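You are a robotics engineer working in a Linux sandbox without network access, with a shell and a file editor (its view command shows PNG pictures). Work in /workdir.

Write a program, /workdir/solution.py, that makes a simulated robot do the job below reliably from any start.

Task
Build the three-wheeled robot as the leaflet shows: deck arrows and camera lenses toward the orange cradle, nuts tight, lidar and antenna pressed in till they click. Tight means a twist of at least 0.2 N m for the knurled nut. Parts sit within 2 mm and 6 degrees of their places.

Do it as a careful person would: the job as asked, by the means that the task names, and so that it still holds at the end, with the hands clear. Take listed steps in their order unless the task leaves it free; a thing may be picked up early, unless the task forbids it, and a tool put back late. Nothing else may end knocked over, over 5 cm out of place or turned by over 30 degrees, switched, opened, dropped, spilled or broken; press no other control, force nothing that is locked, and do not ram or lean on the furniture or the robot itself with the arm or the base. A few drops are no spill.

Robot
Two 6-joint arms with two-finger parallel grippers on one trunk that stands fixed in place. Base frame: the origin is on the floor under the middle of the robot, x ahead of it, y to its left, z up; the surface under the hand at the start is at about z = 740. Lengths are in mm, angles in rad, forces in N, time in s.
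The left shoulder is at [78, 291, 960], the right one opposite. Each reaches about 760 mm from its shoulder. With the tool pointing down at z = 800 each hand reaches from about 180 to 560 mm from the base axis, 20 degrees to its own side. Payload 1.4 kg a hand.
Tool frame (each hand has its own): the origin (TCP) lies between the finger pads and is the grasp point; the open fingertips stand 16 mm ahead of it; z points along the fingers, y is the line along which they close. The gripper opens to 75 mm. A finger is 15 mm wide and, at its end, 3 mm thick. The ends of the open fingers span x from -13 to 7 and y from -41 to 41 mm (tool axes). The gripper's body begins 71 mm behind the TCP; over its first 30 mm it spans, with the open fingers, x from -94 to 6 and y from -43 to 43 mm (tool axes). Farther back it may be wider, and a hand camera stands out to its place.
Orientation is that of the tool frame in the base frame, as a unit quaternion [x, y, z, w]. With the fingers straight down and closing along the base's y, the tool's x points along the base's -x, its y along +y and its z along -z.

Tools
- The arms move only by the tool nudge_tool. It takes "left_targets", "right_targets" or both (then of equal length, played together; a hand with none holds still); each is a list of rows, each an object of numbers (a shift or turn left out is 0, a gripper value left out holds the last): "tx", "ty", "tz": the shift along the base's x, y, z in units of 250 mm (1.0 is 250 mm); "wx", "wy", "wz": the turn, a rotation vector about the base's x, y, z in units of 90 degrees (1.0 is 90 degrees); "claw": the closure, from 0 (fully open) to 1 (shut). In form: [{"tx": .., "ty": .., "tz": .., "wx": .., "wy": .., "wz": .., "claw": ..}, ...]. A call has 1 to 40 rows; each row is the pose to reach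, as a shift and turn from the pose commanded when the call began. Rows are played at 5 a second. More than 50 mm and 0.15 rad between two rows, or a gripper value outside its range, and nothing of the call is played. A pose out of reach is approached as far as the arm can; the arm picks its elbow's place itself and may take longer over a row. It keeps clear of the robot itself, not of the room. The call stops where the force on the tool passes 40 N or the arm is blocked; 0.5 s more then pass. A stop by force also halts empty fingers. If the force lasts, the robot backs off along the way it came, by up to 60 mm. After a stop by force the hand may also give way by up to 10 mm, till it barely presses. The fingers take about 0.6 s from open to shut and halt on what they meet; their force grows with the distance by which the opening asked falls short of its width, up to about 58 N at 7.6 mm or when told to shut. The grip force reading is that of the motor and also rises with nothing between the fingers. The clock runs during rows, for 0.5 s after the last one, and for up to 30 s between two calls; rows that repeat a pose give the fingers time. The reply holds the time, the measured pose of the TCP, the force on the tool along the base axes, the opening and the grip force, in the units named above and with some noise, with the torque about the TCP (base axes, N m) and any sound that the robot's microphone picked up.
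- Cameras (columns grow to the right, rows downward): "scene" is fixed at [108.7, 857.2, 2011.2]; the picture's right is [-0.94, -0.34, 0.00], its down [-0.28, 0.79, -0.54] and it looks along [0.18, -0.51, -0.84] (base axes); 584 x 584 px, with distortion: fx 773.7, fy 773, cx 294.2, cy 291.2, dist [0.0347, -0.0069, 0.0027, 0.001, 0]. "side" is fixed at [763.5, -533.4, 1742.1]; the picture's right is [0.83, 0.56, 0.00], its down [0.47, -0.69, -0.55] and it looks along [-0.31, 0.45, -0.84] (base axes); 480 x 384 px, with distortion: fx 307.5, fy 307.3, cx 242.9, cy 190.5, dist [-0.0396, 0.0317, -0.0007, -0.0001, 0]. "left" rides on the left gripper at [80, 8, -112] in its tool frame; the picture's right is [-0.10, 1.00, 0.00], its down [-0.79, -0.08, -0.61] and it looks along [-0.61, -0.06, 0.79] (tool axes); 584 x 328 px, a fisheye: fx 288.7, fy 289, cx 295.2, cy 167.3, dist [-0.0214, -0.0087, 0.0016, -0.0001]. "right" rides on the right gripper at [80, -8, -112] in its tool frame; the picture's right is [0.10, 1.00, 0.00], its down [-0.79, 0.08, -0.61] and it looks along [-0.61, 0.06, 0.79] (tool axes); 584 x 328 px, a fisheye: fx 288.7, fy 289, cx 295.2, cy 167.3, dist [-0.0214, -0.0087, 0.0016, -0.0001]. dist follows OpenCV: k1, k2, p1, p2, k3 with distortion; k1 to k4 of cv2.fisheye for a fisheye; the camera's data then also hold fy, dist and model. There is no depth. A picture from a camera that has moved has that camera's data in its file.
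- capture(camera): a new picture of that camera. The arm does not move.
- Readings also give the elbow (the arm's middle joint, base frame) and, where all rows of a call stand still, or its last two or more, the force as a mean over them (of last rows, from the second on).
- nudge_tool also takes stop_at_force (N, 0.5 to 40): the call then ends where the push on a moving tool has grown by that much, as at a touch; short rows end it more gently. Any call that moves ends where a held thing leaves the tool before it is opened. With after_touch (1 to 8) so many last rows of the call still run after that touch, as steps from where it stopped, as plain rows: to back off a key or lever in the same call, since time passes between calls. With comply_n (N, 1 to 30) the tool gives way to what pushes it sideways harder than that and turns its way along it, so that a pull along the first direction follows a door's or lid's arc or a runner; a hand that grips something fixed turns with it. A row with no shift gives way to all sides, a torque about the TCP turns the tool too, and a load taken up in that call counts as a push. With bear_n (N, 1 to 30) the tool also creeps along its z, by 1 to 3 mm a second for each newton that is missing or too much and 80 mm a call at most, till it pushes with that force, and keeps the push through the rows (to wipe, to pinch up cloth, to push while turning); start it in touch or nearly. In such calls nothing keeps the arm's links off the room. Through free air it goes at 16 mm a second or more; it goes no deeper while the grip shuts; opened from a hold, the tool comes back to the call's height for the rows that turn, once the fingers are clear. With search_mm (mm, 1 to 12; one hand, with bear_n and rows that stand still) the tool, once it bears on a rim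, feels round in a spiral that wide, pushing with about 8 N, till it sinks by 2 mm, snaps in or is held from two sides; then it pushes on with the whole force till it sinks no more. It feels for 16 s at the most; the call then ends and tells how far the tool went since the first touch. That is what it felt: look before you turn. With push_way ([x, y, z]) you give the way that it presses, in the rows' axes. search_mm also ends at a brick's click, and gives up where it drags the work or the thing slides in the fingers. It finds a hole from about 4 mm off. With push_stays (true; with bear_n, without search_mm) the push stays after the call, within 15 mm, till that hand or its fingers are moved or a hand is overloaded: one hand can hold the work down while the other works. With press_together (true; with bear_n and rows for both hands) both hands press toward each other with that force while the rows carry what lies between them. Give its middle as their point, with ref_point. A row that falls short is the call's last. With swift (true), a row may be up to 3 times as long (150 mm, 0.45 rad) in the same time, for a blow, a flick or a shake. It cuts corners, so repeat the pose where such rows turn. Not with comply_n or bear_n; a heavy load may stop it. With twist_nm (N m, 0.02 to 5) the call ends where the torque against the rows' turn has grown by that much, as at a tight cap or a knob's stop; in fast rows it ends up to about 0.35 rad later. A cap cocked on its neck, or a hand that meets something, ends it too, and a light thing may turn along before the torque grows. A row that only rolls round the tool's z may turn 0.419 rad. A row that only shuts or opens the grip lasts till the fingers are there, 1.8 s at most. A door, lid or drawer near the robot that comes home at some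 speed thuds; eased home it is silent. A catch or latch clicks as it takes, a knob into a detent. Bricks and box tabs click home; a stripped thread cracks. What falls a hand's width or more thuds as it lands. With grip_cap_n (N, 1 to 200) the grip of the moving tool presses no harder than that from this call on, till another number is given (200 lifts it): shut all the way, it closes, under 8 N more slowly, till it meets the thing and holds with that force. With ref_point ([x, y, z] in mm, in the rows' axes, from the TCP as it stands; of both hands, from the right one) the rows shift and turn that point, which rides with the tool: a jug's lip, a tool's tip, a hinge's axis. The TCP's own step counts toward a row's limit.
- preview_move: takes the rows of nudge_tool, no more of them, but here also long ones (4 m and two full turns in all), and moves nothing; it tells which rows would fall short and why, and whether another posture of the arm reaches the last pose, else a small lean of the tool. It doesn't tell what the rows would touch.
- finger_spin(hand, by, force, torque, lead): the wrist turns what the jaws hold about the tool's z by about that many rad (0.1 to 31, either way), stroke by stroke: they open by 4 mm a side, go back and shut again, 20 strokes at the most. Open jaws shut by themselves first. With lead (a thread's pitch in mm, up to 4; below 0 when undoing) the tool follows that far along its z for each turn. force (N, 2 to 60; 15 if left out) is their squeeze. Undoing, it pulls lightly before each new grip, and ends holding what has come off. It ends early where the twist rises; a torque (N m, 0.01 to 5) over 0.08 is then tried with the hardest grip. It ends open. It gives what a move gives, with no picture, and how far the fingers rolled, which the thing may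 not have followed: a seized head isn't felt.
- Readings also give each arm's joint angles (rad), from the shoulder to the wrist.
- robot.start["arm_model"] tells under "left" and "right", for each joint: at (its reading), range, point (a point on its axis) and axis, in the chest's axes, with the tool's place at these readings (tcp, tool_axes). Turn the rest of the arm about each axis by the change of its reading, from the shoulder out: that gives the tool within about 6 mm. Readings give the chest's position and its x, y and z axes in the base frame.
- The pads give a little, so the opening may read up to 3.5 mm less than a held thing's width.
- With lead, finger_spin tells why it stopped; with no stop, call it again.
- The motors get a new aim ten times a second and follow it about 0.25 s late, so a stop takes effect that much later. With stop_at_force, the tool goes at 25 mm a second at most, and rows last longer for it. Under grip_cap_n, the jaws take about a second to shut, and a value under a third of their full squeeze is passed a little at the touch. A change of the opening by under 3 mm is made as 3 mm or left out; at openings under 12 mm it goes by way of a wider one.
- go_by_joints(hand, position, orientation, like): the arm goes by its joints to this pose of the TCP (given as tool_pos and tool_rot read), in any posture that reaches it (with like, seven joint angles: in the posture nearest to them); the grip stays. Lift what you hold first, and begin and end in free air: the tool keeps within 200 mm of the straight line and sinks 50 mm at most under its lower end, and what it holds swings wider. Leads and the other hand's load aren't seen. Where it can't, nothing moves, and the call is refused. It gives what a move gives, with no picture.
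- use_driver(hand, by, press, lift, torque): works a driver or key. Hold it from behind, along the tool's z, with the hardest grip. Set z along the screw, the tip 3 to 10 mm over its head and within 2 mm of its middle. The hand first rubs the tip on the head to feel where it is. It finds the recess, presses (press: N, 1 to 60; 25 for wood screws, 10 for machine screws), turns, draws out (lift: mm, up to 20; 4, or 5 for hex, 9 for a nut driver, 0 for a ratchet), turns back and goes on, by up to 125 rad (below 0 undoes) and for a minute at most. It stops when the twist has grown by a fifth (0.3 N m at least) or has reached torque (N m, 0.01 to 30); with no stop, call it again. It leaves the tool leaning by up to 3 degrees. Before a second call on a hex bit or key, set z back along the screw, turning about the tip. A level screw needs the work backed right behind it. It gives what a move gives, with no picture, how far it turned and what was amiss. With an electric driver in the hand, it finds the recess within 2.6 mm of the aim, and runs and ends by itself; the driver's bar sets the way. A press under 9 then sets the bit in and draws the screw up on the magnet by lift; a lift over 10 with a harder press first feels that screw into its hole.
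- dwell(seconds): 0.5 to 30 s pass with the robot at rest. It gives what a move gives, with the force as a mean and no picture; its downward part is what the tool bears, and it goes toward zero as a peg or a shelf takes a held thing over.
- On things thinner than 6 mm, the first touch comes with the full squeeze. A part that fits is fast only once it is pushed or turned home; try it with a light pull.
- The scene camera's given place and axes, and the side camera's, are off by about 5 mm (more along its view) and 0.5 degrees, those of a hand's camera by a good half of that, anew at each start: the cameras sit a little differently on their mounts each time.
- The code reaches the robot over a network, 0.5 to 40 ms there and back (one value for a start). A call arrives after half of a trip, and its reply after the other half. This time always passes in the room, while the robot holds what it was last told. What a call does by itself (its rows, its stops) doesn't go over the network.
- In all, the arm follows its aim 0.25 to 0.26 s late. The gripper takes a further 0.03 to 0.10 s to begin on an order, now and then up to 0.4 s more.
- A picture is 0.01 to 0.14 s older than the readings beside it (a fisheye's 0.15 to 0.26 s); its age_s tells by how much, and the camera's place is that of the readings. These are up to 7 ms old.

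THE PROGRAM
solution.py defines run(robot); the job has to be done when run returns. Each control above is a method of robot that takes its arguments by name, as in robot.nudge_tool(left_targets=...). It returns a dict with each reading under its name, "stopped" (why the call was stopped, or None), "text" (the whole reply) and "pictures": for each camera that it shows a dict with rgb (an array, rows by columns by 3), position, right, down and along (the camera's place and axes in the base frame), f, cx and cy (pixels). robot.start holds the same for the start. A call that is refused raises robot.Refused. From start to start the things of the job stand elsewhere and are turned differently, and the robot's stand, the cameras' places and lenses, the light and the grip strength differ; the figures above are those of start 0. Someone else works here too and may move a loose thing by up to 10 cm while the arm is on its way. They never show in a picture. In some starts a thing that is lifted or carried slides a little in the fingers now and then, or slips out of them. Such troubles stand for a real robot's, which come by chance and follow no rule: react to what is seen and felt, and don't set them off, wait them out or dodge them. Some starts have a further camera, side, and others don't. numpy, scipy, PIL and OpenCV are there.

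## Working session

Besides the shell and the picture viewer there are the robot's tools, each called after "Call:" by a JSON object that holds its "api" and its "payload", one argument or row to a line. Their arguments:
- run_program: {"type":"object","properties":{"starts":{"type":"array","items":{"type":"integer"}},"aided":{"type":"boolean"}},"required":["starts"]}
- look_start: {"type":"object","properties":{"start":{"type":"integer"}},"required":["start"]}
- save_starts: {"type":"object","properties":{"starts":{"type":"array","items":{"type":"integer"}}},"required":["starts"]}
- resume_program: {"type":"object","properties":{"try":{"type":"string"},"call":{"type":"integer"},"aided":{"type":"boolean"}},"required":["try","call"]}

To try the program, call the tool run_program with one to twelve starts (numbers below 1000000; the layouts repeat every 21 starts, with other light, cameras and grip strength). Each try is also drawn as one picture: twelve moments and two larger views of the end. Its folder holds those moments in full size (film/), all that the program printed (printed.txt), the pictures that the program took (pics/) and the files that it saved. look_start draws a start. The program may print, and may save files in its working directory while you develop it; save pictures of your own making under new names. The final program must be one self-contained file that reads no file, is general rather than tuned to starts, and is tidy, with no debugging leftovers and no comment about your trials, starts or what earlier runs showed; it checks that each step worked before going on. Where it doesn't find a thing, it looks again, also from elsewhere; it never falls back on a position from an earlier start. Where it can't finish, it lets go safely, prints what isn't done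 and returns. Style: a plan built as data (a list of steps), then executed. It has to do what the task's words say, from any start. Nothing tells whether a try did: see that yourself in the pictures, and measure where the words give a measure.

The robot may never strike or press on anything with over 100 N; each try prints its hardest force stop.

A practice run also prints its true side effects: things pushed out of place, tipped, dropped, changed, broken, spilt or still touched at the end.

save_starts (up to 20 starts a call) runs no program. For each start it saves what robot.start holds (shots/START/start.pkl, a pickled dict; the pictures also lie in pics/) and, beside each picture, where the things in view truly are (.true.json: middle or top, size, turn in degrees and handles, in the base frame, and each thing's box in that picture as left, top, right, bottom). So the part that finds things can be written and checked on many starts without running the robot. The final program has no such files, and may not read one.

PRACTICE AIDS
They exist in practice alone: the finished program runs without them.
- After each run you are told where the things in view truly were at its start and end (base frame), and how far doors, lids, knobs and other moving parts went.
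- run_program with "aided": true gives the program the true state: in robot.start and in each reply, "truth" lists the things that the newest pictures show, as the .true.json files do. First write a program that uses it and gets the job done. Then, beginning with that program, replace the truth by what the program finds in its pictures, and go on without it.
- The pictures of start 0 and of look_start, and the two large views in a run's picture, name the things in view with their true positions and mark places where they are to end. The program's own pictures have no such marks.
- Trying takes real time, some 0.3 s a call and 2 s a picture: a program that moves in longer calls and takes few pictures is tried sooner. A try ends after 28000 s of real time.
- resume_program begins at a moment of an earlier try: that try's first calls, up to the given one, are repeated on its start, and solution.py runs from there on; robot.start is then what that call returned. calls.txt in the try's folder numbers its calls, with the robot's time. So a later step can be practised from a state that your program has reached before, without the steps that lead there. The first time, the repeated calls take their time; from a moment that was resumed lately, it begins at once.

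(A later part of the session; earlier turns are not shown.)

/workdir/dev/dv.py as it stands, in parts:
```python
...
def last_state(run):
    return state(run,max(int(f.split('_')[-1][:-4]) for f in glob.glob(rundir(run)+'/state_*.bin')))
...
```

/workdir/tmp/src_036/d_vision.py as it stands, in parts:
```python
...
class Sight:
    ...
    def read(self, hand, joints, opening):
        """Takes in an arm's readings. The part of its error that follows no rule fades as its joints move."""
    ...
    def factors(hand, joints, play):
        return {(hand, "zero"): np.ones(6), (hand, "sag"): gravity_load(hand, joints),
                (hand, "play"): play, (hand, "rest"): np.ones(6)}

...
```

View /workdir/tmp/a.png

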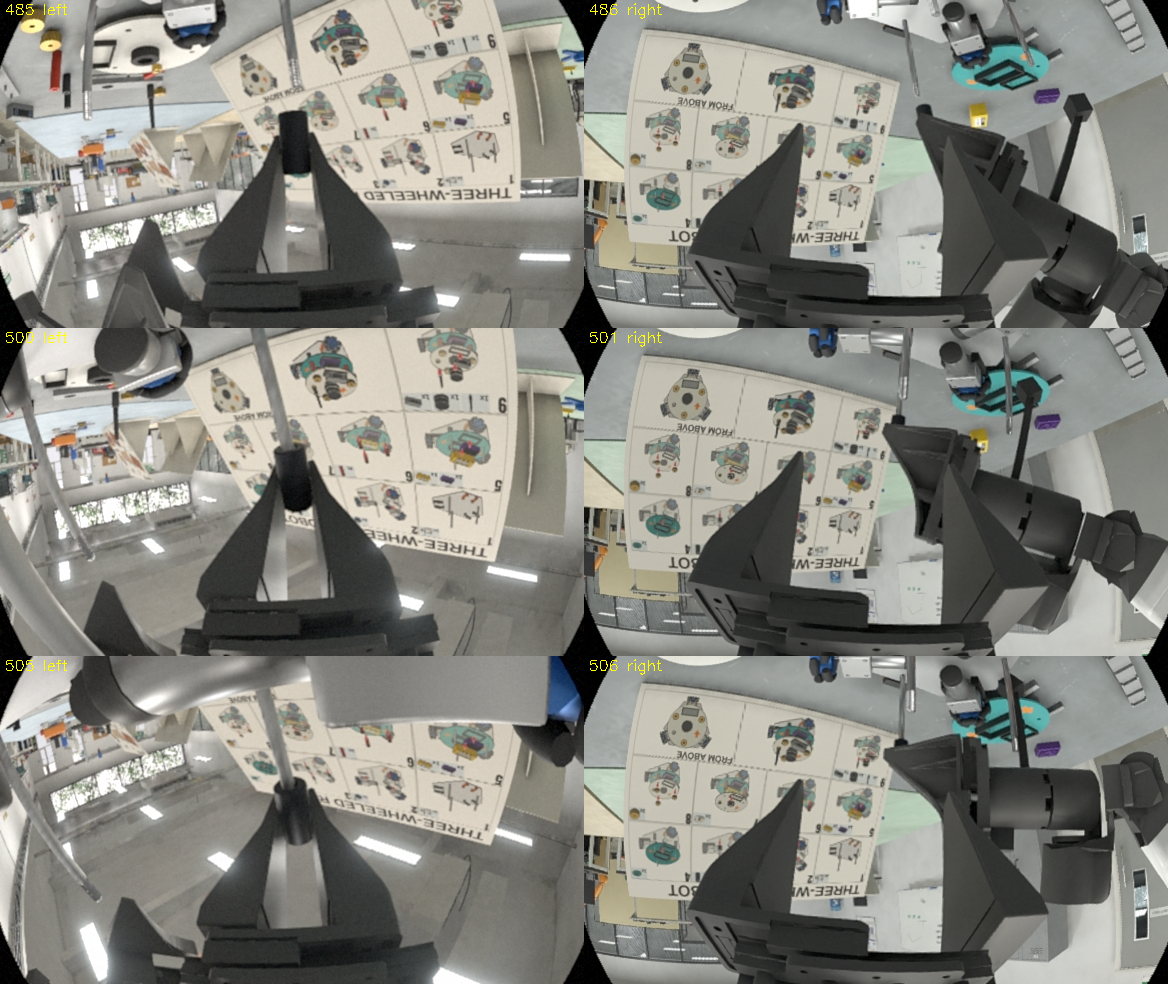

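```bash
cd /workdir && cat dev/m_x1.py | head -60; cat dev/m_main.py; cat dev/m_x5.py; sed -n 60,153p src/a_math.py
```

```text
def resume(run, n):
    import glob
    _TAPE.base = n
    return thaw(open(glob.glob(f"/workdir/runs/{run}*/state_{n}.bin")[0], "rb").read())
def dev_main(robot):
    eyes = resume("013", 55); rig = eyes.rig; S = rig.sight; hands = Hands(eyes); step = PLAN[0]
    arm = rig.arms["left"]; body = arm.load
    def rt():
        m = hands.miss(body, step); out = unit((S.where(body)[:3, 3] - arm_base(arm.hand)) * (1, 1, 0))
        return np.r_[-m[:3] @ out, -m[:3] @ np.cross(UP, out), -m[2] - step.entry, -np.degrees(m[3:])]
    def see():
        for c in HANDS: S.fit(eyes.shoot(c), body, 0.3)
    def prep(dr, dt):
        out = unit((S.where(body)[:3, 3] - arm_base(arm.hand)) * (1, 1, 0)); off = dr * out + dt * np.cross(UP, out)
        arm.follow(arm.line(shift(z=step.entry + 10 - hands.height(body, step)) @ arm.tool), pace=10, touching=True)
        see()
        arm.follow(arm.line(pose(at=off - 2 * out) @ hands.aligned(body, step, step.entry + 6)), pace=10)
        arm.follow(arm.line(pose(at=off) @ hands.aligned(body, step, step.entry + 1.5)), pace=10)
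        note("prep", (dr, dt), rt(), "lag", np.degrees(arm.aim - arm.reading))
    for dr, dt in ((-2.5, 1.5), (-2.5, -1.5), (-3, 0)):
        prep(dr, dt)
        foot = S.where(body)[:3, 3] - UP * 15; J = arm.jacobian(foot); out = unit((foot - arm_base(arm.hand)) * (1, 1, 0)); tan = np.cross(UP, out)
        arm.follow([arm.joints + (0, (rt()[2] + 6) / -J[2, 1], 0, 0, 0, 0)], pace=4, touching=True)
        note("landed", rt(), "lag", np.degrees(arm.aim - arm.reading), rig.reply["left_force"])
        radial = np.zeros(6); radial[1:3] = np.linalg.solve(np.array([out @ J[:3, 1:3], J[2, 1:3]]), (1, 0))
        side = np.r_[1 / (tan @ J[:3, 0]), np.zeros(5)]
        base = arm.aim.copy(); base[0] = arm.reading[0] - rt()[1] * side[0]; base[2] = arm.reading[2] + arm.bias[2] - arm.drag[2]
        for k in range(12):
            arm.send([base + radial * 0.6 * k + side * 7 * (-1) ** k], pace=3.5)
            note("  rub", k, rt(), "lag", np.degrees(arm.aim - arm.reading), rig.reply["left_force"])
            if rt()[2] < -2.5: break
        see(); note("seen", rt())
    for dr, dt in ((2, 0), (-1.5, 2), (0, -2.5)):
        prep(dr, dt)
        r = rig.take_in(robot.nudge_tool(left_targets=[{}] * 2, bear_n=8, search_mm=4, push_way=[0, 0, -1]))
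        note("search", rt(), r["t"], [l for l in r["text"].split("\n") if not l.startswith(("left", "right", "chest", "t:"))], r["left_force"])
        see(); note("seen", rt())
        r = rig.take_in(robot.nudge_tool(left_targets=[{"tz": 0.02 * k} for k in range(1, 6)], stop_at_force=0.5))
        note("resync", rt(), r["stopped"]); arm.aim = arm.reading
RESUME = None; FIRST = 0; LAST = 19
def resume(run, n):
    import glob
    _TAPE.base = n
    eyes = thaw(open(glob.glob(f"/workdir/runs/{run}*/state_{n}.bin")[0], "rb").read())
    for k, v in dict(clicks=0, still=False).items(): eyes.rig.__dict__.setdefault(k, v)
    for h, arm in eyes.rig.arms.items(): arm.__dict__.setdefault('friction', Friction(h)); arm.__dict__.setdefault('stopped', False)
    eyes.__dict__.setdefault('faced', [])
    if not eyes.parts("jig"):
        S = eyes.sight; f = S.where(eyes.chassis); S.tie(S.add("jig", f, np.eye(6)), eyes.chassis, f, spread(0.3, 0.3, 0.1, 0.01, 0.01, 0.05))
    return eyes
def dev_main(robot):
    if RESUME: eyes = resume(*RESUME)
    else:
        eyes = Eyes(Rig(robot))
        eyes.calibrate(); eyes.survey(); checkpoint(eyes, "surveyed")
    hands = Hands(eyes)
    for k, step in list(enumerate(PLAN))[FIRST:LAST]:
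        note("=== STEP", k, step.kind)
        hands.place(step); checkpoint(eyes, f"done {k}")
exec(open("/workdir/dev/m_main.py").read())
STEPS = (); MAX_MISHAPS = 1; TIME_CAP = 1300
def dev_main(robot):
    if RESUME: eyes = resume(*RESUME)
    else:
        eyes = Eyes(Rig(robot)); eyes.calibrate(); eyes.survey(); checkpoint(eyes, "surveyed")
    hands = Hands(eyes)
    for k in (7, 8, 18):
        step = PLAN[k]
        for _ in range(3):
            body = eyes.parts(step.kind)[0]
            if hands.planner.plan(body, *hands.seat_frames(Step(step.kind, "chassis", shift(z=64), 7)), 20, 0): break
            note("=== DRAG", step.kind, eyes.sight.where(body)[:3, 3])
            hands.drag(body, _); note("now at", eyes.sight.where(eyes.parts(step.kind)[0])[:3].round(2).tolist())
    for k in STEPS:
        note("=== STEP", k); hands.place(PLAN[k]); checkpoint(eyes)

def spin(vector):
    return Rotation.from_rotvec(vector).as_matrix()


def twisted(frame, twist):
    """The frame shifted by twist[:3] and turned about its own origin by twist[3:], in its parent's axes."""
    return pose(spin(twist[..., 3:]) @ frame[:3, :3], frame[:3, 3] + twist[..., :3])


def twist_between(start, end):
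    return np.r_[end[:3, 3] - start[:3, 3], Rotation.from_matrix(end[:3, :3] @ start[:3, :3].T).as_rotvec()]


def twist_at(offset):
    """Takes a twist to a point that lies at this offset from the twist's own."""
    out = np.eye(6)
    out[:3, 3:] = np.cross(np.eye(3), offset).T
    return out


def twist_axes(frame):
    return np.kron(np.eye(2), frame[:3, :3])


def unit(vectors):
    return vectors / np.maximum(norm(vectors, axis=-1, keepdims=True), 1e-12)


def spread(*sigmas):
    """Covariance of a pose from its spread in x, y, z (mm) and about x, y, z (degrees)."""
    return np.diag(np.r_[sigmas[:3], radians(sigmas[3:])] ** 2)


# ---------------------------------------------------------------- arm geometry

SIDE = {"left": -1, "right": 1}
JOINT_LOW = np.array([-2.55, -1.535, 0.035, -1.535, -1.535, -2.059])
JOINT_HIGH = np.array([2.55, 2.059, 3.054, 1.535, 1.535, 2.059])
LINKS = np.array([(0, 0, 0), (20, 0, 0), (0, 0, 264), (-60, 0, 245), (0, 0, 74), (0, 0, 0), (44, 0, 166.3)], float)
JOINT_AXES = "zyyyxz"


def arm_base(hand):
    return np.array([60.0, -300.0 * SIDE[hand], 960.0])


def arm_frames(hand, joints):
    """The frames of the six joints and of the tool."""
    frame, frames = pose(at=arm_base(hand)), []
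    for k, axis in enumerate(JOINT_AXES):
        frame = frame @ pose(at=LINKS[k]) @ turn(axis, joints[..., k])
        frames.append(frame)
    return frames + [frame @ pose(at=LINKS[6])]


def tool_at(hand, joints):
    return arm_frames(hand, joints)[-1]


def jacobian(hand, joints, point):
    frames = arm_frames(hand, joints)
    axes = np.array([frame[:3, "xyz".index(axis)] for frame, axis in zip(frames, JOINT_AXES)])
    levers = point - np.array([frame[:3, 3] for frame in frames[:6]])
    return np.vstack([np.cross(axes, levers).T, axes.T])


def joints_for(hand, tool):
    """Joint angles for tool poses; nan where the arm is too short."""
    wrist = tool[..., :3, 3] - tool[..., :3, :3] @ LINKS[6] - arm_base(hand)
    heading = np.arctan2(wrist[..., 1], wrist[..., 0])
    m = turn("z", -heading) @ tool
    pitch = np.arctan2(m[..., 0, 2], m[..., 2, 2]) % (2 * np.pi)
    out = np.hypot(wrist[..., 0], wrist[..., 1]) - LINKS[1, 0] - LINKS[4, 2] * np.sin(pitch)
    high = wrist[..., 2] - LINKS[4, 2] * np.cos(pitch)
    upper, fore = norm(LINKS[2]), norm(LINKS[3])
    cosine = (out ** 2 + high ** 2 - upper ** 2 - fore ** 2) / (2 * upper * fore)
    bend = np.arccos(np.where(abs(cosine) <= 1, cosine, np.nan))
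    shoulder = np.arctan2(out, high) - np.arctan2(fore * np.sin(bend), upper + fore * np.cos(bend))
    elbow = bend + np.arctan2(-LINKS[3, 0], LINKS[3, 2])
    return np.stack([heading, shoulder, elbow, pitch - shoulder - elbow,
                     -np.arcsin(np.clip(m[..., 1, 2], -1, 1)), np.arctan2(m[..., 1, 0], m[..., 1, 1])], -1)


def gravity_load(hand, joints):
    """Roughly the arm's own weight on each joint, N m."""
    frames = arm_frames(hand, joints)
    masses = [(1, 1.4, (0, 0, 132)), (2, 1.0, (-45, 0, 125)), (3, 0.45, (45, 0, 65)), (5, 0.9, (3, 0, 50))]
    load = np.zeros(6)
    for link, mass, middle in masses:
        load[:link + 1] -= 0.00981 * mass * jacobian(hand, joints, carry(frames[link], middle))[2, :link + 1]
    return load
```

```bash
cd /workdir && grep -l "search" runs/01[3-9]*/notes.txt runs/02*/notes.txt; grep -h "prep\|search\|seen\|resync\|landed" $(grep -l "resync" runs/*/notes.txt) | sed 's/  */ /g' | cut -c1-420; for r in runs/02[4-9]* runs/03*; do [ -f $r/notes.txt ] && echo $r $(grep "=== STEP\|missed\|\] approach" $r/notes.txt | awk '/STEP/{printf " %s:", $6} /approach/{printf "a"} /missed/{printf "-"}'); done
```

```text
runs/014_start14/notes.txt
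[60 91s] prep (-2.50 1.50) [-1.69 1.99 2.49 0.06 -0.24 -0.25] lag [-0.1 1.04 -1.42 -0.34 1.24 0.63]
[61 93s] landed [-1.08 1.94 -0.74 -0.07 -0.08 -0.18] lag [-0.17 1.8 -1.43 0.09 1.03 0.62] (-5.30 4.70 1.20)
[66 101s] seen [ 0.05 0.5 -5.4 -0.04 0.04 -0.9 ]
[71 109s] prep (-2.50 -1.50) [-5.19 -1.84 0.1 0.27 0.43 0.12] lag [-0.38 -1.95 -0.1 -0.35 1.14 -0.49]
[72 112s] landed [-5.58 -1.91 -0.99 0.4 0.51 0.11] lag [-0.36 1.37 -0.09 -0.33 1.22 -0.48] (-0.90 2.30 3.00)
[84 136s] seen [ 0.48 -0.47 -3.29 -0.28 0.42 0.52]
[89 144s] prep (-3 0) [-4.43 -1.16 1.53 -0.05 0.24 -0.12] lag [ 0.5 0.74 0.07 -0.36 0.99 -0.77]
[90 146s] landed [-4.15 -0.92 -0.53 -0.06 0.27 0.14] lag [ 0.45 1.47 -0.02 -0.04 0.96 -0.47] (0.20 -0.40 3.40)
[102 170s] seen [ 0.22 -0.42 -2.27 -0.82 0.47 0.56]
[107 177s] prep (2 0) [ 1.59 0.71 3.73 -0.16 -0.12 0.31] lag [-0.51 1.15 -1.77 -0.33 1.18 -0.58]
[108 202s] search [ 2.78 -0.51 -2.02 -1.06 -0.53 0.35] 209.80 (the left tool went since the first touch: [-0.4, 0.1, 0.2]) (-3.90 5.70 6.90)
[110 205s] seen [ 3.75 -0.32 -0.21 -1.23 -0.66 0.36]
[111 206s] resync [ 4.13 0.04 0.83 -1.29 -0.81 0.33] stopped in row 2 (left hand): the force on the tool changed by as much as was asked; the commanded pose now lies on the row's line, as far along as the tool got
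[116 214s] prep (-1.50 2) [-0.43 1.85 1.69 -0.06 -0.42 -0.08] lag [ 0.62 1. -1.87 0.06 -0.26 0.72]
[117 238s] search [ 0.79 1.43 -1.06 -0.74 -1.02 -0.46] 233.50 (the left tool went since the first touch: [-0.4, 0.0, 0.2]) (-2.20 3.00 5.90)
[119 240s] seen [ 0.85 1.96 0. -0.74 -1.06 -0.5 ]
[120 242s] resync [ 1.43 1.84 0.64 -0.89 -1.11 -0.49] stopped in row 4 (left hand): the force on the tool changed by as much as was asked; the commanded pose now lies on the row's line, as far along as the tool got
[125 249s] prep (0 -2.50) [-0.22 -2.38 1.39 0.37 0.3 0.45] lag [ 0.6 0.16 1.85 -1.09 1.35 1.25]
[126 273s] search [ 1.21 -4.28 -1.26 -1.18 0.06 0.67] 257.60 (the left tool went since the first touch: [-0.8, -0.3, -0.4]) (1.70 -0.70 7.30)
[128 276s] seen [ 1.62 -3.58 -0.32 -1.25 -0.03 0.75]
[129 277s] resync [ 2.15 -3.63 0.34 -1.3 -0.17 0.71] stopped in row 3 (left hand): the force on the tool changed by as much as was asked; the commanded pose now lies on the row's line, as far along as the tool got
runs/024_start14 a
runs/025_start14 :a :a-a-a-a : :
runs/026_start14 :a :a :a :a
runs/027_start11 drive:a drive:a drive:a short:aa short:a short:
runs/028_start16 drive:a
runs/029_start16 drive:a drive:a drive:a short:a short:a short:a lower:a computer:a battery:a long:a long:a long:a upper:a nut:aa-a-a-a-a-a-a-a-a-a-a-a-a-a-a-a-a-a-a-a-a-a-a-a-a-a-a-a-a-a-a-a-a-a-a-a-a-a-a-a-a-a-a-a-a-a-a-a-a-a-a-a-a-a-a-a-
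runs/030_start14
runs/031_start13 :a :
runs/032_start13 :a :
runs/033_start13 :a :
runs/034_start13 :a :aa :
runs/035_start95 drive:a drive:a drive:a short:a short:a short:a lower:a computer:a battery:a long:a long:a long:a upper:a nut:a nut:a nut:a antenna:a lidar:a stereo:a
runs/037_start115 drive:a-a drive:a-a-a-a drive:a-a-a-a-a short:aa-a-a short:a-aaa
```

```bash
cd /workdir && cat dev/dv.py | head -80; sed -n '/^class Posture/,/    def edges/p' src/d_vision.py | head -230
```

```text
import sys,pickle,glob,json,time,os
sys.path.insert(0,'/workdir/dev')
for f in sorted(glob.glob('/workdir/src/*.py'))+['/workdir/dev/tail.py']: exec(compile(open(f).read(),f,'exec'))
from base import runlog,pics,load,things,save
ECHO=True; SAVE=False
def rundir(run):
    a=str(run).split('_'); return glob.glob(f'/workdir/runs/{int(a[0]):03d}_'+('start'+a[1] if len(a)>1 else '*'))[0]
def tape(run):
    L=pickle.load(open(rundir(run)+'/tape.pkl','rb'))
    for e in L:
        for p in e[2].get('pictures',{}).values(): p['rgb']=cv2.imdecode(np.frombuffer(p['rgb'],np.uint8),1)
    return L
def state(run,n): return thaw(open(f'{rundir(run)}/state_{n}.bin','rb').read())
class Replay:
    """feeds the recorded replies in order, whatever is asked"""
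    class Refused(Exception): pass
    class End(BaseException): pass
    def __init__(s,L,i=0,stop=None): s.L=L; s.i=i; s.start=L[i][2]; s.stop=stop or len(L)-1
    def __getattr__(s,name):
        def call(**kw):
            if s.i>=s.stop: raise Replay.End()
            s.i+=1; e=s.L[s.i]
            assert e[0]==name and set(e[1])>={k for k in kw if 'targets' in k} and e[1].get('camera')==kw.get('camera'),(s.i,e[0],list(e[1]),name,list(kw))
            return e[2]
        return call
def rd(S,r):
    for h in HANDS:
        q=np.array(r[h+'_joint angles']); s=SIDE[h]; q=np.array([s*q[0],q[1],q[3],q[4],s*(q[5]-np.pi/2),s*q[6]])
        S.read(h,q,r[h+'_gripper_width'])
def draw(S,pic,bodies,sc=2,label=''):
    im=cv2.resize((255*(pic.rgb/255.)**.75).astype(np.uint8),None,fx=sc,fy=sc,interpolation=cv2.INTER_CUBIC)
    for b in bodies:
        e=S.edges(pic,b,1500)
        if e is None: continue
        for p,t in zip(e.pixels,e.trust):
            x,y=np.round((p+.5)*sc-.5).astype(int); im[y:y+1+(sc>2),x:x+1+(sc>2)]=(0,255,0) if t>.9 else (255,0,255)
    cv2.putText(im,str(label),(4,14),0,.5,(255,255,0),1); return im
def sheet(ims,cols,path='/workdir/tmp/a.png'):
    H=max(i.shape[0] for i in ims);W=max(i.shape[1] for i in ims); m=np.zeros(((len(ims)+cols-1)//cols*H,cols*W,3),np.uint8)
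    for k,i in enumerate(ims): m[k//cols*H:k//cols*H+i.shape[0],k%cols*W:k%cols*W+i.shape[1]]=i
    save(path,m)
def truthpose(t):
    n=t['name']; c=np.array(t['centre']); Y=turn('z',radians(t['yaw'])); P=pose(at=c)@Y
    if n=='drive unit': return 'drive',P@turn('y',-radians(min(t['tilt'],11.5)))@shift(6)
    if 'spacer' in n: return n.split()[0],P@turn('x',radians(t['tilt']))
    if 'deck' in n: return n.split()[0],P@turn('z',-np.pi/2)@shift(z=-t['size'][2]/2)
    k={'robot battery':'battery','robot computer':'computer','stereo camera':'stereo','knurled nut':'nut'}[n]
    return k,P@turn('z',-np.pi/2)@shift(z=-t['size'][2]/2)
CENTRES={0:(425,-20),4:(475,-70),6:(475,30)}
def centre(lay):
    if lay%21 in CENTRES: return CENTRES[lay%21]
    c=[t['centre'] for t in things(lay%21) if t['name']=='upper deck'][0]; return c[0]-45,c[1]+235

def views(run):
    """yields (index, camera, picture data, last readings) and every reading in between via cb"""
    L=tape(run); return L
class Feed:
    """walks a tape: readings go into the rig, pictures are returned"""
    def __init__(s,run,rig=None,i=0):
        s.L=tape(run); s.i=i; s.start=s.L[0][2]; s.rig=rig or Rig(s); s.S=s.rig.sight
    def next(s):
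        while s.i+1<len(s.L):
            s.i+=1; n,kw,r,_=s.L[s.i]
            if n=='capture': return s.S.take(kw['camera'],r['pictures'][kw['camera']])
            if 'refused' not in r: s.rig.take_in(r)
def last_state(run):
    return state(run,max(int(f.split('_')[-1][:-4]) for f in glob.glob(rundir(run)+'/state_*.bin')))
def start_of(run): return int(rundir(run).split('start')[-1])
class Posture:
    """An arm as it was read, and the factors by which the blocks of its error model turn its joints."""
    hand: str
    joints: np.ndarray
    tool: np.ndarray
    factors: dict


@dataclass
class Edges:
    """Points on a body's visible edges, with the edges found across each of them in a picture."""
    index: np.ndarray
    pixels: np.ndarray
    normals: np.ndarray
    slopes: np.ndarray
    steps: np.ndarray
    filters: np.ndarray
    trust: np.ndarray
    offsets: np.ndarray = None
    scores: np.ndarray = None


class Sight:
    """Keeps the belief about arms, cameras and bodies, and corrects it from pictures."""

    def __init__(self):
        self.belief, self.bodies, self.postures, self.openings = Belief(), [], {}, {}
        self.bench_colours, self.station = {}, shift(470, 0, BENCH)
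        self.random = np.random.default_rng(1)
        self.fingers = {}
        for hand in HANDS:
            for block, (mean, sigma) in JOINT_ERRORS.items():
                self.belief.put((hand, block), radians(mean), np.diag(radians(sigma) ** 2))
            self.belief.put((hand, "base"), pose(at=arm_base(hand)) @ turn("y", radians(-0.85)), spread(8, 8, 3, 0.4, 0.5, 0.1))
            self.belief.put((hand, "mount"), np.eye(4), spread(1.8, 1.8, 3.5, 0.25, 0.25, 0.25))
            self.fingers[hand] = [Body(kind, SHAPES[kind], hand) for kind in ("finger+", "finger-", "palm")]
        self.add("trunk", np.eye(4), np.zeros((6, 6)))

    # ---- arms and cameras

    def read(self, hand, joints, opening):
        """Takes in an arm's readings. The part of its error that follows no rule fades as its joints move."""
        old = self.postures.get(hand)
        play = np.zeros(6)
        if old:
            travel = joints - old.joints
            travel *= abs(travel) > 0.0015
            play = np.clip(old.factors[hand, "play"] + travel / 0.004, -1, 1)
            keep = np.exp(-abs(travel) / 0.25 - norm(travel) / 1.0 - 0.05 * (travel != 0))
            block = hand, "rest"
            self.belief.put(block, self.belief.values[block] * keep,
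                            np.diag(radians(JOINT_ERRORS["rest"][1]) ** 2 * (1 - keep ** 2)), {block: np.diag(keep)})
        self.postures[hand] = Posture(hand, joints, tool_at(hand, joints), self.factors(hand, joints, play))
        self.openings[hand] = opening
        for body, side in zip(self.fingers[hand], (0.5, -0.5, 0)):
            self.belief.put(body, shift(y=side * opening), spread(0.1, 0.3, 0.1, 0.02, 0.02, 0.02))

    @staticmethod
    def factors(hand, joints, play):
        return {(hand, "zero"): np.ones(6), (hand, "sag"): gravity_load(hand, joints),
                (hand, "play"): play, (hand, "rest"): np.ones(6)}

    def joint_error(self, factors):
        return sum(self.belief.values[block] * factor for block, factor in factors.items())

    def take(self, camera, data):
        picture = Picture(camera, data)
        if camera in HANDS:
            now = self.postures[camera]
            rest = camera, "rest"
            self.belief.put(picture, self.belief.values[rest], np.diag(radians([0.02] * 6) ** 2), {rest: np.eye(6)})
            factors = {picture if block == rest else block: factor for block, factor in now.factors.items()}
            picture.posture = Posture(camera, now.joints, picture.read_pose, factors)
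            picture.fingers = [(body.shape, inverse(picture.read_pose) @ now.tool @ self.belief.values[body])
                               for body in self.fingers[camera]]
        elif camera not in self.belief.values:
            self.belief.put(camera, np.eye(4), spread(5, 5, 8, 0.5, 0.5, 0.5))
        others = [hand for hand in HANDS if hand != camera]
        picture.hands = [(body.shape, self.where(body)) for hand in others for body in self.fingers[hand]]
        picture.links = np.vstack([link_balls(hand, self.joints(hand)) for hand in others])
        picture.balance(self.bench_colour(picture))
        return picture

    def bench_colour(self, picture):
        pixels = np.stack(np.meshgrid(*(np.arange(6, n, 12) for n in picture.size)), -1).reshape(-1, 2)
        pixels = pixels[picture.shows(pixels)]
        _, material, _ = self.cast(picture, picture.rays(pixels))
        colours = picture.rgb[pixels[:, 1], pixels[:, 0]][material == MATERIAL["bench"]].astype(float)
        if len(colours) > 40:
            level = colours.sum(1)
            middling = (level >= np.percentile(level, 35)) & (level <= np.percentile(level, 70))
            self.bench_colours[picture.camera] = np.median(colours[middling], axis=0) + 1
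        return self.bench_colours.get(picture.camera, np.full(3, 125.0))

    def true_frame(self, posture, local=np.eye(4)):
        """Where a frame that rides on the tool truly is, and how that depends on the blocks."""
        joints = posture.joints + self.joint_error(posture.factors)
        frame = tool_at(posture.hand, joints) @ inverse(tool_at(posture.hand, posture.joints)) @ posture.tool
        stand, base = self.stand(posture.hand), (posture.hand, "base")
        slopes = twist_axes(stand) @ jacobian(posture.hand, joints, (frame @ local)[:3, 3])
        parts = {block: slopes * factor for block, factor in posture.factors.items()}
        return stand @ frame, {**parts, base: twist_at((stand @ frame @ local - self.belief.values[base])[:3, 3])}

    def stand(self, hand):
        """Takes poses from where the arm should stand to where it does."""
        return self.belief.values[hand, "base"] @ pose(at=-arm_base(hand))

    def joints(self, hand):
        """The arm's true joint angles."""
        return self.postures[hand].joints + self.joint_error(self.postures[hand].factors)

    def linked(self, thing):
        """Pose of a body or of a picture's camera in the base frame, and its slopes by the blocks."""
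        if isinstance(thing, Picture):
            block = (thing.camera, "mount") if thing.posture else thing.camera
            local = self.belief.values[block]
            parent, parts = self.true_frame(thing.posture, local) if thing.posture else (thing.read_pose, {})
        else:
            block, local = thing, self.belief.values[thing]
            parent, parts = self.true_frame(self.postures[thing.hand], local) if thing.hand else (np.eye(4), {})
        return parent @ local, {**parts, block: twist_axes(parent)}

    def where(self, thing):
        return self.linked(thing)[0]

    def tool(self, hand):
        return self.true_frame(self.postures[hand])[0]

    def relation(self, body, other):
        """Matrix from the belief's error to the body's twist against another thing, about the body's origin."""
        (frame, parts), (other_frame, other_parts) = self.linked(body), self.linked(other)
        offset = frame[:3, 3] - other_frame[:3, 3]
        return self.belief.matrix(parts) - twist_at(offset) @ self.belief.matrix(other_parts)

    # ---- bodies

    def add(self, kind, frame, cov, follows=None):
        body = Body(kind, SHAPES[kind])
        self.bodies.append(body)
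        self.belief.put(body, frame, cov, follows)
        return body

    def forget(self, thing):
        self.belief.drop(thing)
        if thing in self.bodies:
            self.bodies.remove(thing)

    def attach(self, body, hand, grasp):
        """The pads centre a part and turn it square to them; along them it stays as it was."""
        slip = twist_between(np.eye(4), inverse(self.tool(hand)) @ self.where(body) @ grasp) * (1, 0, 1, 0, 1, 0)
        body.hand = hand
        self.belief.put(body, twisted(np.eye(4), slip) @ inverse(grasp), np.zeros((6, 6)))
        self.loosen_grip(body, spread(1.2, 0.4, 1.2, 1.5, 2, 1.5))

    def loosen_grip(self, body, cov):
        lever = twist_at(self.belief.values[body][:3, 3])
        self.belief.loosen(body, lever @ cov @ lever.T)

    def release(self, body, cov):
        frame, parts = self.linked(body)
        body.hand = None
        self.belief.put(body, frame, cov, parts)

    def tie(self, body, base, frame, cov):
        """Takes the body to be at this frame, give or take the covariance, and to share the errors of the base."""
        base_frame, parts = self.linked(base)
        lever = twist_at(frame[:3, 3] - base_frame[:3, 3])
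        self.belief.put(body, frame, cov, {block: lever @ part for block, part in parts.items()})

    def nudge(self, bodies, step, cov):
        """Takes these bodies to have moved as one by this step, give or take a twist about the first."""
        origin, levers = self.where(bodies[0])[:3, 3], np.zeros((len(self.belief.cov), 6))
        for body in bodies:
            levers[self.belief.span(body)] = twist_at(self.where(body)[:3, 3] - origin)
            self.belief.values[body] = pose(at=step) @ self.belief.values[body]
        self.belief.cov += levers @ cov @ levers.T

    def on_bench(self, points, margin=5):
        spot = carry(inverse(self.station), points)[..., :2]
        return ((spot > BENCH_AREA[0] + margin) & (spot < BENCH_AREA[1] - margin)).all(-1)

    def cast(self, picture, rays, skip=None):
        """Depth, material and normal that each ray of the picture should meet."""
        camera = self.where(picture)
        origin, ways = camera[:3, 3], rays @ camera[:3, :3].T
        depth = np.where(ways[:, 2] < -0.01, (BENCH - origin[2]) / np.minimum(ways[:, 2], -0.01), 1e5)
        spots = origin + ways * depth[:, None]
        beside_trunk = (spots[:, 0] < 205) & (abs(spots[:, 1]) < 460)
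        material = np.select([~self.on_bench(spots), beside_trunk], [MATERIAL["unknown"], MATERIAL["gloom"]], MATERIAL["bench"])
        normal = np.tile(UP, (len(rays), 1))
        toward = picture.links[:, :3] - origin
        along = ways @ toward.T
        covered = (((toward ** 2).sum(1) - along ** 2 < (picture.links[:, 3] + 12) ** 2) & (along > 0)).any(1)
        depth[covered], material[covered] = 1, MATERIAL["unknown"]
        scene = [(body.shape, self.where(body)) for body in self.bodies if body is not skip] + picture.hands
        if picture.posture:
            unmounted = camera @ inverse(self.belief.values[picture.camera, "mount"])
            scene += [(shape, unmounted @ local) for shape, local in picture.fingers]
        for shape, frame in scene:
            toward = carry(frame, shape.middle) - origin
            along = ways @ toward
            near = np.flatnonzero((toward @ toward - along ** 2 < shape.radius ** 2) & (along > -shape.radius))
            if len(near):
                far, stuff, facing = shape.hit(carry(inverse(frame), origin), ways[near] @ frame[:3, :3])
                closer = far < depth[near]
                near = near[closer]
                depth[near], material[near], normal[near] = far[closer], stuff[closer], facing[closer] @ frame[:3, :3].T
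        return depth, material, normal

    def presence(self, picture, body):
        """How much better the picture's colours agree with the body than with its absence, and over how many pixels."""
        shape, frame, camera = body.shape, self.where(body), self.where(picture)
        relative = inverse(camera) @ frame
        points = carry(relative, shape.skin)
        rays, depth, pixels = unit(points), norm(points, axis=1), picture.pixels(points)
        facing = -(shape.skin_normals @ relative[:3, :3].T * rays).sum(1)
        seen = np.flatnonzero((facing > 0.1) & picture.shows(pixels))
        if len(seen):
            seen = seen[self.cast(picture, rays[seen])[0] > depth[seen] - 2]
        if not len(seen):
            return 0.0, 0.0
        found = shades(sample(picture.tones, pixels[None, seen])[0])
        _, behind, normal = self.cast(picture, rays[seen], body)
        material = shape.skin_materials[seen]
        gain = (likeness(found, shades(lit(material, shape.skin_normals[seen] @ frame[2, :3])), material)
                - explained(found, shades(lit(behind, normal[:, 2])), behind))
        area = shape.skin_areas()[seen] * facing[seen] * (picture.focal[0] / depth[seen]) ** 2
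        return np.clip(gain, -4, 6) @ area / area.sum(), area.sum()

    # ---- fitting a body to a picture
```

```bash
cd /workdir && which gcc g++ cc clang; python -c "import numba" 2>&1 | tail -1; python -c "import mujoco" 2>&1 | tail -1; f(){ W=200 ./n $1 "checkpoint\|  see\|\] plan\|gripped\|hover\|pick miss\|verify" | sed -n "/STEP $2 /,/STEP $3 /p" | sed 's/\[\([0-9]*\) [0-9]*s\]/\1/; s/ swing / s/; s/ rub / r/' | cut -c1-130; }; f 037 2 3 | grep -v "TEXT\|TROUBLE\|reloc" | head -70; f 035 0 3
```

```text
ModuleNotFoundError: No module named 'numba'
248 === STEP 2 drive
248 move left 51.20 True [570.68 148.13 785. ] [ 26.55 40.73 113.92 9.02 -49.38 -92.78] [-19.66 62.34 59.15 41.85 -34.74 -76.94]
271 approach [-1.43 1.8 5.05 -1.52 4.77 0.15] lean [-1.79 4.48 0. ]
272 r0 [-0.6 3.7 4.82 -1.48 4.78 0.35] s7 lag [ 0.24 1.42 0.06 -0.27 -0.05 0.03]
273 r1 [-0.17 0.88 4.42 -1.37 4.9 -0. ] s7.00 lag [-0.83 1.55 0.85 -0.67 0.06 -0.08]
274 r2 [-0.38 3.34 4.24 -1.34 4.9 0.32] s8.07 lag [ 0.38 2.04 0.82 -0.7 0.13 0.01]
275 r3 [ 0.06 0.02 3.75 -1.05 4.87 -0.04] s9.29 lag [-0.89 1.83 1.35 -0.91 0.53 0.02]
276 r4 [-1.28 3.14 3.53 -0.92 5.01 0.22] s10.16 lag [ 0.69 2.46 0.79 -0.39 0.63 -0.09]
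277 r5 [-0.97 -0.02 3.43 -0.55 4.87 -0.11] s11.10 lag [-0.93 2.21 0.96 -0.51 1.04 0. ]
278 r6 [-0.66 2.98 3.75 -0.67 4.81 0.23] s12.04 lag [ 0.99 1.87 0.8 -0.48 0.92 0.03]
279 r7 [ 0.97 0. 3.42 -0.18 4.49 -0.15] s13.04 lag [-1. 1.41 1.37 -0.81 1.55 0.01]
280 r8 [ 1.04 3.65 3.65 -0.5 4.57 0.28] s14.05 lag [ 1.19 1.83 1.31 -0.89 1.02 0.03]
281 r9 [ 1.59 -7.5 3.18 -0.41 4.46 -0.89] s14.79 lag [-0.5 1.79 1.12 -0.38 1.2 0.03]
282 r10 [ 5.56 7.48 2.1 -1.19 3.82 0.68] s12.53 lag [0.47 1.55 1.23 0.52 0.63 0. ]
285 missed [ 5.39 7.4 2.23 -0.63 5.07 0.49]
294 approach [-2.37 0.17 4.43 -1.87 4.55 -0.01] lean [-1.8 4.48 0. ]
295 r0 [-1.88 2.1 3.93 -1.77 4.89 0.2 ] s7 lag [ 0.36 0.97 0.77 -0.9 -0.16 0.04]
296 r1 [-1.87 -0.17 3.38 -1.72 4.91 -0.09] s7.00 lag [-0.75 1.82 0.75 -0.81 -0.14 -0.02]
297 r2 [-1.84 2.18 3.28 -1.68 4.86 0.2 ] s8.29 lag [ 0.5 1.92 0.75 -0.8 -0.06 0.04]
298 r3 [-1.67 -0.84 3.43 -1.56 4.82 -0.18] s9.56 lag [-0.9 2.04 0.77 -0.78 0.19 -0.02]
299 r4 [-1.91 1.37 3.61 -1.51 4.93 0.11] s10.55 lag [ 0.85 1.46 0.91 -1.08 0.22 0.04]
300 r5 [-1.56 -2.42 3.35 -1.28 4.81 -0.33] s11.87 lag [-0.91 1.53 0.79 -1. 0.6 0.03]
301 r6 [-1.6 -0.06 3.11 -1.29 4.83 -0.07] s12.55 lag [ 1.25 1.57 0.61 -0.98 0.59 0.03]
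302 r7 [-1.43 -4.46 3.24 -1.23 4.78 -0.55] s13.81 lag [-0.9 1.61 0.43 -0.82 0.64 0.02]
303 r8 [-0.59 9.45 2.59 -1.37 4.56 0.92] s14.25 lag [ 0.41 1.49 0.26 -0.3 0.65 0.04]
304 r9 [ 3.03 -3.54 2.57 -1.24 4.07 -0.51] s10.89 lag [-0.66 1.01 1.17 -0.29 0.88 -0.02]
307 missed [ 2.8 -3.57 2.69 -1.22 4.04 -0.35]
316 approach [ 0.36 -0.27 5.84 -1.75 4.17 -0.23] lean [-1.8 4.47 0. ]
317 r0 [ 0.06 2.32 2.1 -1.68 4.44 0.06] s7 lag [ 0.48 1.32 -0.34 0.07 -0.12 0.06]
318 r1 [ 0.46 0.2 2.21 -1.6 4.44 -0.18] s7.00 lag [-0.58 1.5 -0. -0.17 -0.05 0.05]
319 r2 [ 0.45 2.42 2.33 -1.52 4.72 0.07] s8.35 lag [ 0.61 1.28 1.08 -1.04 -0.05 0.06]
320 r3 [ 0.21 -0.13 1.97 -1.41 4.76 -0.21] s9.66 lag [-0.79 1.9 1.05 -0.94 0.17 0.05]
321 r4 [ 0.13 2.04 2.06 -1.39 4.73 0.02] s10.84 lag [ 0.98 1.63 0.8 -0.9 0.27 0.06]
322 r5 [ 0.27 -0.98 2.03 -1.3 4.72 -0.31] s12.18 lag [-0.94 1.55 0.7 -0.93 0.35 0.05]
323 r6 [ 0.33 1.15 2.16 -1.37 4.71 -0.08] s13.17 lag [ 1.29 1.6 0.53 -0.92 0.3 0.05]
324 r7 [ 0.62 -3.82 1.95 -0.99 4.67 -0.63] s14.52 lag [-0.8 1.34 0.77 -1.15 0.74 0.05]
325 r8 [ 1.86 10.66 1.48 -1.37 4.42 0.91] s14.73 lag [ 0.47 1.5 0.6 -0.45 0.29 0.08]
326 r9 [ 3.2 1.94 1.14 -0.54 3.94 -0.09] s11.14 lag [-0.85 1.46 0.46 -0.07 1.49 0.05]
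329 missed [ 8.45 6.39 3.16 -0.38 2.96 0.79]
338 approach [-1.24 -1.26 3.42 -1.67 4.68 0.09] lean [-1.81 4.47 0. ]
339 r0 [-0.04 0.6 2.37 -1.71 4.54 0.22] s7 lag [ 0.66 1.35 -0.47 0.38 -0.06 -0.07]
340 r1 [ 0.3 -1.24 2.47 -1.71 4.59 0.08] s7.00 lag [-0.47 1.41 0.02 -0.02 -0.08 0.02]
341 r2 [ 0.17 0.61 2.54 -1.69 4.6 0.27] s8.47 lag [ 0.79 1.79 0.01 -0.05 -0.05 0.03]
342 r3 [ 0.05 -1.38 2.36 -1.63 4.69 0.01] s9.93 lag [-0.74 1.81 0.15 -0.13 -0.05 -0.07]
343 r4 [-0.26 0.69 2.7 -1.52 4.9 0.27] s11.33 lag [ 1.09 1.23 0.69 -0.73 0.01 0.02]
344 r5 [-0.3 -3.09 2.19 -1.35 4.92 -0.19] s12.70 lag [-0.78 1.46 0.55 -0.64 0.31 -0.08]
345 r6 [-0.15 6.08 2.36 -1.54 4.87 0.83] s13.39 lag [ 0.73 1.55 0.37 -0.53 0.09 0.03]
346 r7 [ 1.39 -0.68 2.07 -0.79 4.45 0. ] s11.93 lag [-0.75 1.25 0.59 -0.3 1.14 -0.06]
347 r8 [ 1.75 7.67 1.88 -1.05 4.41 0.88] s11.42 lag [ 0.53 1.52 0.4 -0.11 0.72 -0.07]
348 r9 [ 2.65 3.67 1.88 -0.92 4.17 0.45] s10.28 lag [-1.05 1.53 0.2 0.15 1.14 -0.07]
349 r10 [ 3.54 5.67 1.72 -0.94 4.17 0.66] s10.88 lag [ 0.74 1.14 0.76 -0.32 1.13 -0.08]
352 missed [ 7.52 7.68 2.74 -1.1 3.21 1.14]
366 set down [-4.18 -3.16 -1.48 -0.37 0.91 -0.06]
371 move left 51.20 True [569.6 149.3 785. ] [ 40.72 37.42 123.83 -23.26 28.95 31.35] [-19.63 61.77 60.19 41.36 -34.63 -76.89]
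426 move left 51.20 True [570.94 149.2 785.04] [ 39.91 42.76 101.52 12.52 28.4 34.97] [-14.09 54.65 72.72 29.26 -16.31 -73.87]
450 approach [-3.53 0.56 5.47 -1.35 4.61 0.17] lean [-1.8 4.48 0. ]
451 r0 [-4.68 2.35 1.57 -1.18 4.94 0.33] s7 lag [ 0.35 1.41 -1.02 0.19 -0.21 0.01]
452 r1 [-5.1 -0.15 -0.04 -0.96 5.05 0.07] s7.00 lag [-0.64 1.44 -1.3 0.2 -0.01 0.01]
453 r2 [-4.54 1.69 0.21 -0.95 5.03 0.27] s8.20 lag [ 0.6 1.49 -1.5 0.02 0.01 0.01]
454 r3 [-3.73 -0.71 0.21 -0.66 5.05 0.03] s9.66 lag [-0.76 1.31 -1.34 -0.47 0.31 0.01]
455 r4 [-2.78 1.16 -0.79 -0.85 5.13 0.29] s10.90 lag [ 0.92 1.14 -1.18 -0.61 -0.01 0.12]
456 r5 [-3.29 -2.32 -2.88 -0.49 5.23 -0.11] s12.35 lag [-0.83 1.22 -1.38 -0.47 0.47 0.01]
457 r6 [-3.26 0.51 -6.06 -1. 5.63 0.19] s13.16 lag [ 1.12 1.05 -1.23 -0.58 -0.33 0.03]
458 down [ -0.84 0.61 -12.2 0.19 -0.02 -0.04] -0.80 to 0.00
464 === STEP 3 short
61 === STEP 0 drive
61 move left 35.10 True [345.59 -18.27 785. ] [-65.77 57.18 67.57 59.58 1.47 22.64] [-45.24 46.22 81.09 48.04 -4.71 -45.24]
84 approach [-1.18 -0.46 4.62 2.77 3.76 -0.14] lean [ 2.93 3.83 -0. ]
85 r0 [-2.84 2.81 0.14 3.15 4.18 0.32] s7 lag [ 0.55 1.46 -0.88 0.02 -0.04 0. ]
86 r1 [-3.23 0.05 -0.16 3.55 3.87 -0.16] s7.00 lag [-0.57 1.63 -1.12 0. 0.46 0.11]
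87 r2 [-1.93 2.49 -0.07 3.25 4.26 0.33] s8.10 lag [ 0.76 1.26 -0.67 -0.51 -0.03 0.11]
88 r3 [-1.85 -0.87 -0.12 3.6 3.9 -0.3 ] s9.32 lag [-0.73 1.61 -0.79 -0.51 0.47 0.11]
89 r4 [-1.42 2.1 -0.2 3.03 4.45 0.39] s10.17 lag [ 0.97 1.49 -0.81 -0.51 -0.33 0.11]
90 r5 [-1.23 -1.42 -0.25 3.37 4.06 -0.34] s11.18 lag [-1.02 1.6 -0.92 -0.49 0.18 0.01]
91 r6 [-0.93 3.16 0.07 2.88 4.56 0.59] s11.97 lag [ 1. 1.51 -0.88 -0.6 -0.5 0.12]
92 r7 [-0.24 -2.8 -3.66 3.64 3.74 -0.63] s12.34 lag [-0.79 1.22 -1.12 0.08 0.58 0.11]
93 r8 [-0.56 2.21 -7.87 3.1 4.92 0.5 ] s12.16 lag [ 1.12 0.99 -0.91 0.09 -0.61 0.12]
94 down [ -0.5 0.42 -11.66 0.12 0.31 0.13] -0.26 to 0.00
100 === STEP 1 drive
100 move left 35.10 False [280.57 78.15 761.81] [ 7.17 19.6 132.63 27.78 -2.92 7.11] [-56.65 35.16 112.83 37.6 -9.39 62.96]
118 set down [ 0.25 -0.24 0.32 0.12 -0.21 -0.09]
123 move right 35.10 True [463.02 -85.32 785. ] [ 54.23 48.19 84.01 38.14 -11.18 -3.27] [22.07 52.88 70.1 58.03 -0.12 82.22]
145 approach [0.61 1.15 6.24 1.99 3.99 0.26] lean [ 1.84 4.46 -0. ]
146 r0 [-1.12 3.3 -0.32 1.68 4.58 0.49] s7 lag [ 0.44 1.53 -0.93 0.25 -0.02 -0.02]
147 r1 [-0.88 -0.58 -5.75 1.76 4.95 -0.08] s7.00 lag [-0.71 0.77 -0.71 0.44 0.19 -0.02]
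148 down [ 0.52 1.43 -11.17 0.26 0. 0.08] 0.23 to 0.00
154 === STEP 2 drive
154 move left 35.10 True [463.21 49.91 785.01] [ 39.9 34.27 113.78 44.25 1.29 -18.18] [-36.39 57.2 61.51 62. 0.51 83.69]
174 approach [-2.29 -0.11 4.05 4.56 0.92 -0.1 ] lean [ 4.78 0.63 -0. ]
175 r0 [-2.42 1.59 -1.08 4.82 1.26 0.08] s7 lag [ 0.5 1.03 -0.44 0. 0.03 -0.01]
176 r1 [-2.65 -0.46 -1.34 4.89 1.38 -0.16] s7.00 lag [-0.79 1.43 -0.35 -0.21 0.01 -0.01]
177 r2 [-2.6 1.39 -1.32 4.98 1.47 0.05] s8.38 lag [ 0.67 1.39 -0.13 -0.51 0.03 -0.01]
178 r3 [-2.35 -1.53 -1.5 5.25 1.39 -0.4 ] s9.83 lag [-0.9 1.34 0.1 -0.75 0.35 0. ]
179 r4 [-1.94 0.66 -1.54 5.25 1.3 -0.18] s10.86 lag [ 1.16 1.58 -0.05 -0.62 0.42 -0.01]
180 r5 [-2.24 -1.84 -1.45 5.55 1.18 -0.6 ] s12.19 lag [-0.99 1.57 -0.21 -0.72 0.75 0. ]
181 r6 [-1.56 1.42 -1.7 4.83 1.59 0.15] s13.39 lag [ 1.15 1.46 -0.01 -0.82 -0.15 0. ]
182 r7 [-1.76 -2.29 -1.4 5.62 1.15 -0.69] s14.28 lag [-1.17 1.53 -0.15 -0.91 0.82 -0.01]
183 r8 [-1.52 1.58 -1.47 4.99 1.62 0.11] s15.00 lag [ 1.37 1.45 0.09 -1.13 -0.04 0. ]
184 r9 [-1.76 -2.4 -1.65 5.65 1.26 -0.7 ] s15.00 lag [-1.26 1.54 -0.15 -1.12 0.78 -0.01]
185 r10 [-0.99 2.06 -7.06 4.46 2.25 0.51] s15.00 lag [ 0.98 0.76 0.34 -0.93 -0.84 -0.01]
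186 down [ -0.78 0.24 -12.05 0.34 -0.16 0.09] -0.65 to 0.00
191 === STEP 3 shortwhich: no gcc in (/usr/local/sbin:/usr/local/bin:/usr/sbin:/usr/bin:/sbin:/bin)
which: no g++ in (/usr/local/sbin:/usr/local/bin:/usr/sbin:/usr/bin:/sbin:/bin)
which: no cc in (/usr/local/sbin:/usr/local/bin:/usr/sbin:/usr/bin:/sbin:/bin)
which: no clang in (/usr/local/sbin:/usr/local/bin:/usr/sbin:/usr/bin:/sbin:/bin)
```

```bash
cd /workdir && cat > tmp/fr.py <<'EOF'
exec(open('/workdir/dev/dv.py').read())
for run in sys.argv[1:]:
    e=last_state(run)
    for h,arm in e.rig.arms.items():
        print(run,h,'drag',arm.friction.factors[:6],'droop',arm.friction.factors[6:12])
        print('    ',{k:np.degrees(e.sight.belief.values[h,k]).round(2).tolist() for k in ('zero','sag','play')})
EOF
python tmp/fr.py 029 034 035 037; grep -n -A8 "^JOINT_ERRORS" src/d_vision.py
```

```text
029 left drag [1.11 1.02 0.85 0.92 0.89 0.83] droop [ 1.    1.15  0.59 -0.25  1.07  1.  ]
     {'zero': [0.14, 0.14, -0.09, 0.78, 1.38, -0.79], 'sag': [0.0, 0.04, -0.0, 0.59, 1.17, 0.0], 'play': [-0.1, -0.06, -0.04, -0.04, -0.06, -0.06]}
029 right drag [0.94 1.01 0.86 0.89 1.01 0.77] droop [1.   0.99 1.09 0.89 0.89 1.  ]
     {'zero': [0.03, 0.88, 0.08, -0.19, 0.67, 1.92], 'sag': [0.0, 0.04, 0.04, 0.44, 1.37, 0.0], 'play': [-0.07, -0.07, -0.0, -0.03, -0.05, -0.08]}
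034 left drag [1.05 1.02 0.74 0.74 0.98 1.02] droop [1.   0.91 0.59 0.3  1.18 1.  ]
     {'zero': [-0.02, 0.76, 0.17, -1.62, -0.13, 0.99], 'sag': [0.0, 0.03, 0.01, 0.41, 0.04, 0.0], 'play': [-0.21, -0.04, -0.02, -0.01, -0.15, -0.05]}
034 right drag [1.08 0.96 1.01 0.92 0.97 1.  ] droop [1.   0.95 0.87 0.79 1.12 1.  ]
     {'zero': [0.45, 0.02, -0.8, 4.62, 2.45, -0.45], 'sag': [0.0, 0.05, 0.02, 0.7, 0.84, 0.0], 'play': [-0.17, -0.13, -0.07, -0.03, -0.12, -0.11]}
035 left drag [1.15 0.96 0.93 1.06 0.92 0.93] droop [1.   0.72 1.16 0.28 0.92 1.  ]
     {'zero': [-0.02, 0.32, -0.59, -0.57, -0.53, 2.86], 'sag': [0.0, 0.05, 0.04, 0.5, 1.05, 0.0], 'play': [-0.11, -0.05, -0.0, -0.06, -0.08, -0.06]}
035 right drag [0.79 0.99 0.85 0.91 0.91 1.11] droop [1.   1.02 0.84 0.46 1.42 1.  ]
     {'zero': [0.53, 0.2, 0.24, -1.69, 1.23, 2.53], 'sag': [0.0, 0.04, 0.02, 0.5, 1.12, 0.0], 'play': [-0.07, -0.04, -0.03, -0.04, -0.05, -0.07]}
037 left drag [0.96 0.88 0.98 0.88 0.97 1.16] droop [1.   0.98 0.32 0.46 0.25 1.  ]
     {'zero': [0.1, -1.71, 1.99, -7.95, 0.32, 1.33], 'sag': [0.0, 0.15, -0.02, 0.27, 0.59, 0.0], 'play': [-0.11, -0.01, -0.01, -0.13, -0.1, -0.11]}
037 right drag [1.01 1.08 1.11 1.01 0.4  2.4 ] droop [1.   0.8  0.96 0.24 0.76 1.  ]
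     {'zero': [-0.33, -0.36, 0.06, 0.25, -1.83, 3.09], 'sag': [0.0, 0.05, 0.11, 0.06, 1.37, 0.0], 'play': [-0.16, -0.09, -0.1, -0.12, -0.08, -0.07]}
69:JOINT_ERRORS = {
70-    "zero": ((0, 0, 0, 0, 0, 0), (0.6, 0.6, 0.7, 2.6, 2.2, 2.6)),
71-    "sag": ((0, 0.03, 0, 0.7, 1.0, 0), (0, 0.04, 0.08, 0.3, 0.6, 0)),
72-    "play": ((-0.15, -0.04, -0.03, -0.25, -0.1, -0.25), (0.07, 0.07, 0.07, 0.2, 0.1, 0.15)),
73-    "rest": ((0, 0, 0, 0, 0, 0), (0.08, 0.08, 0.1, 0.25, 0.15, 0.15)),
74-}
75-EDGE_COUNT, EDGE_NOISE = 30, 0.45
76-GRAIN = 0.65  # Close up, edges are measured in steps of this length, and not in pixels.
77-
```

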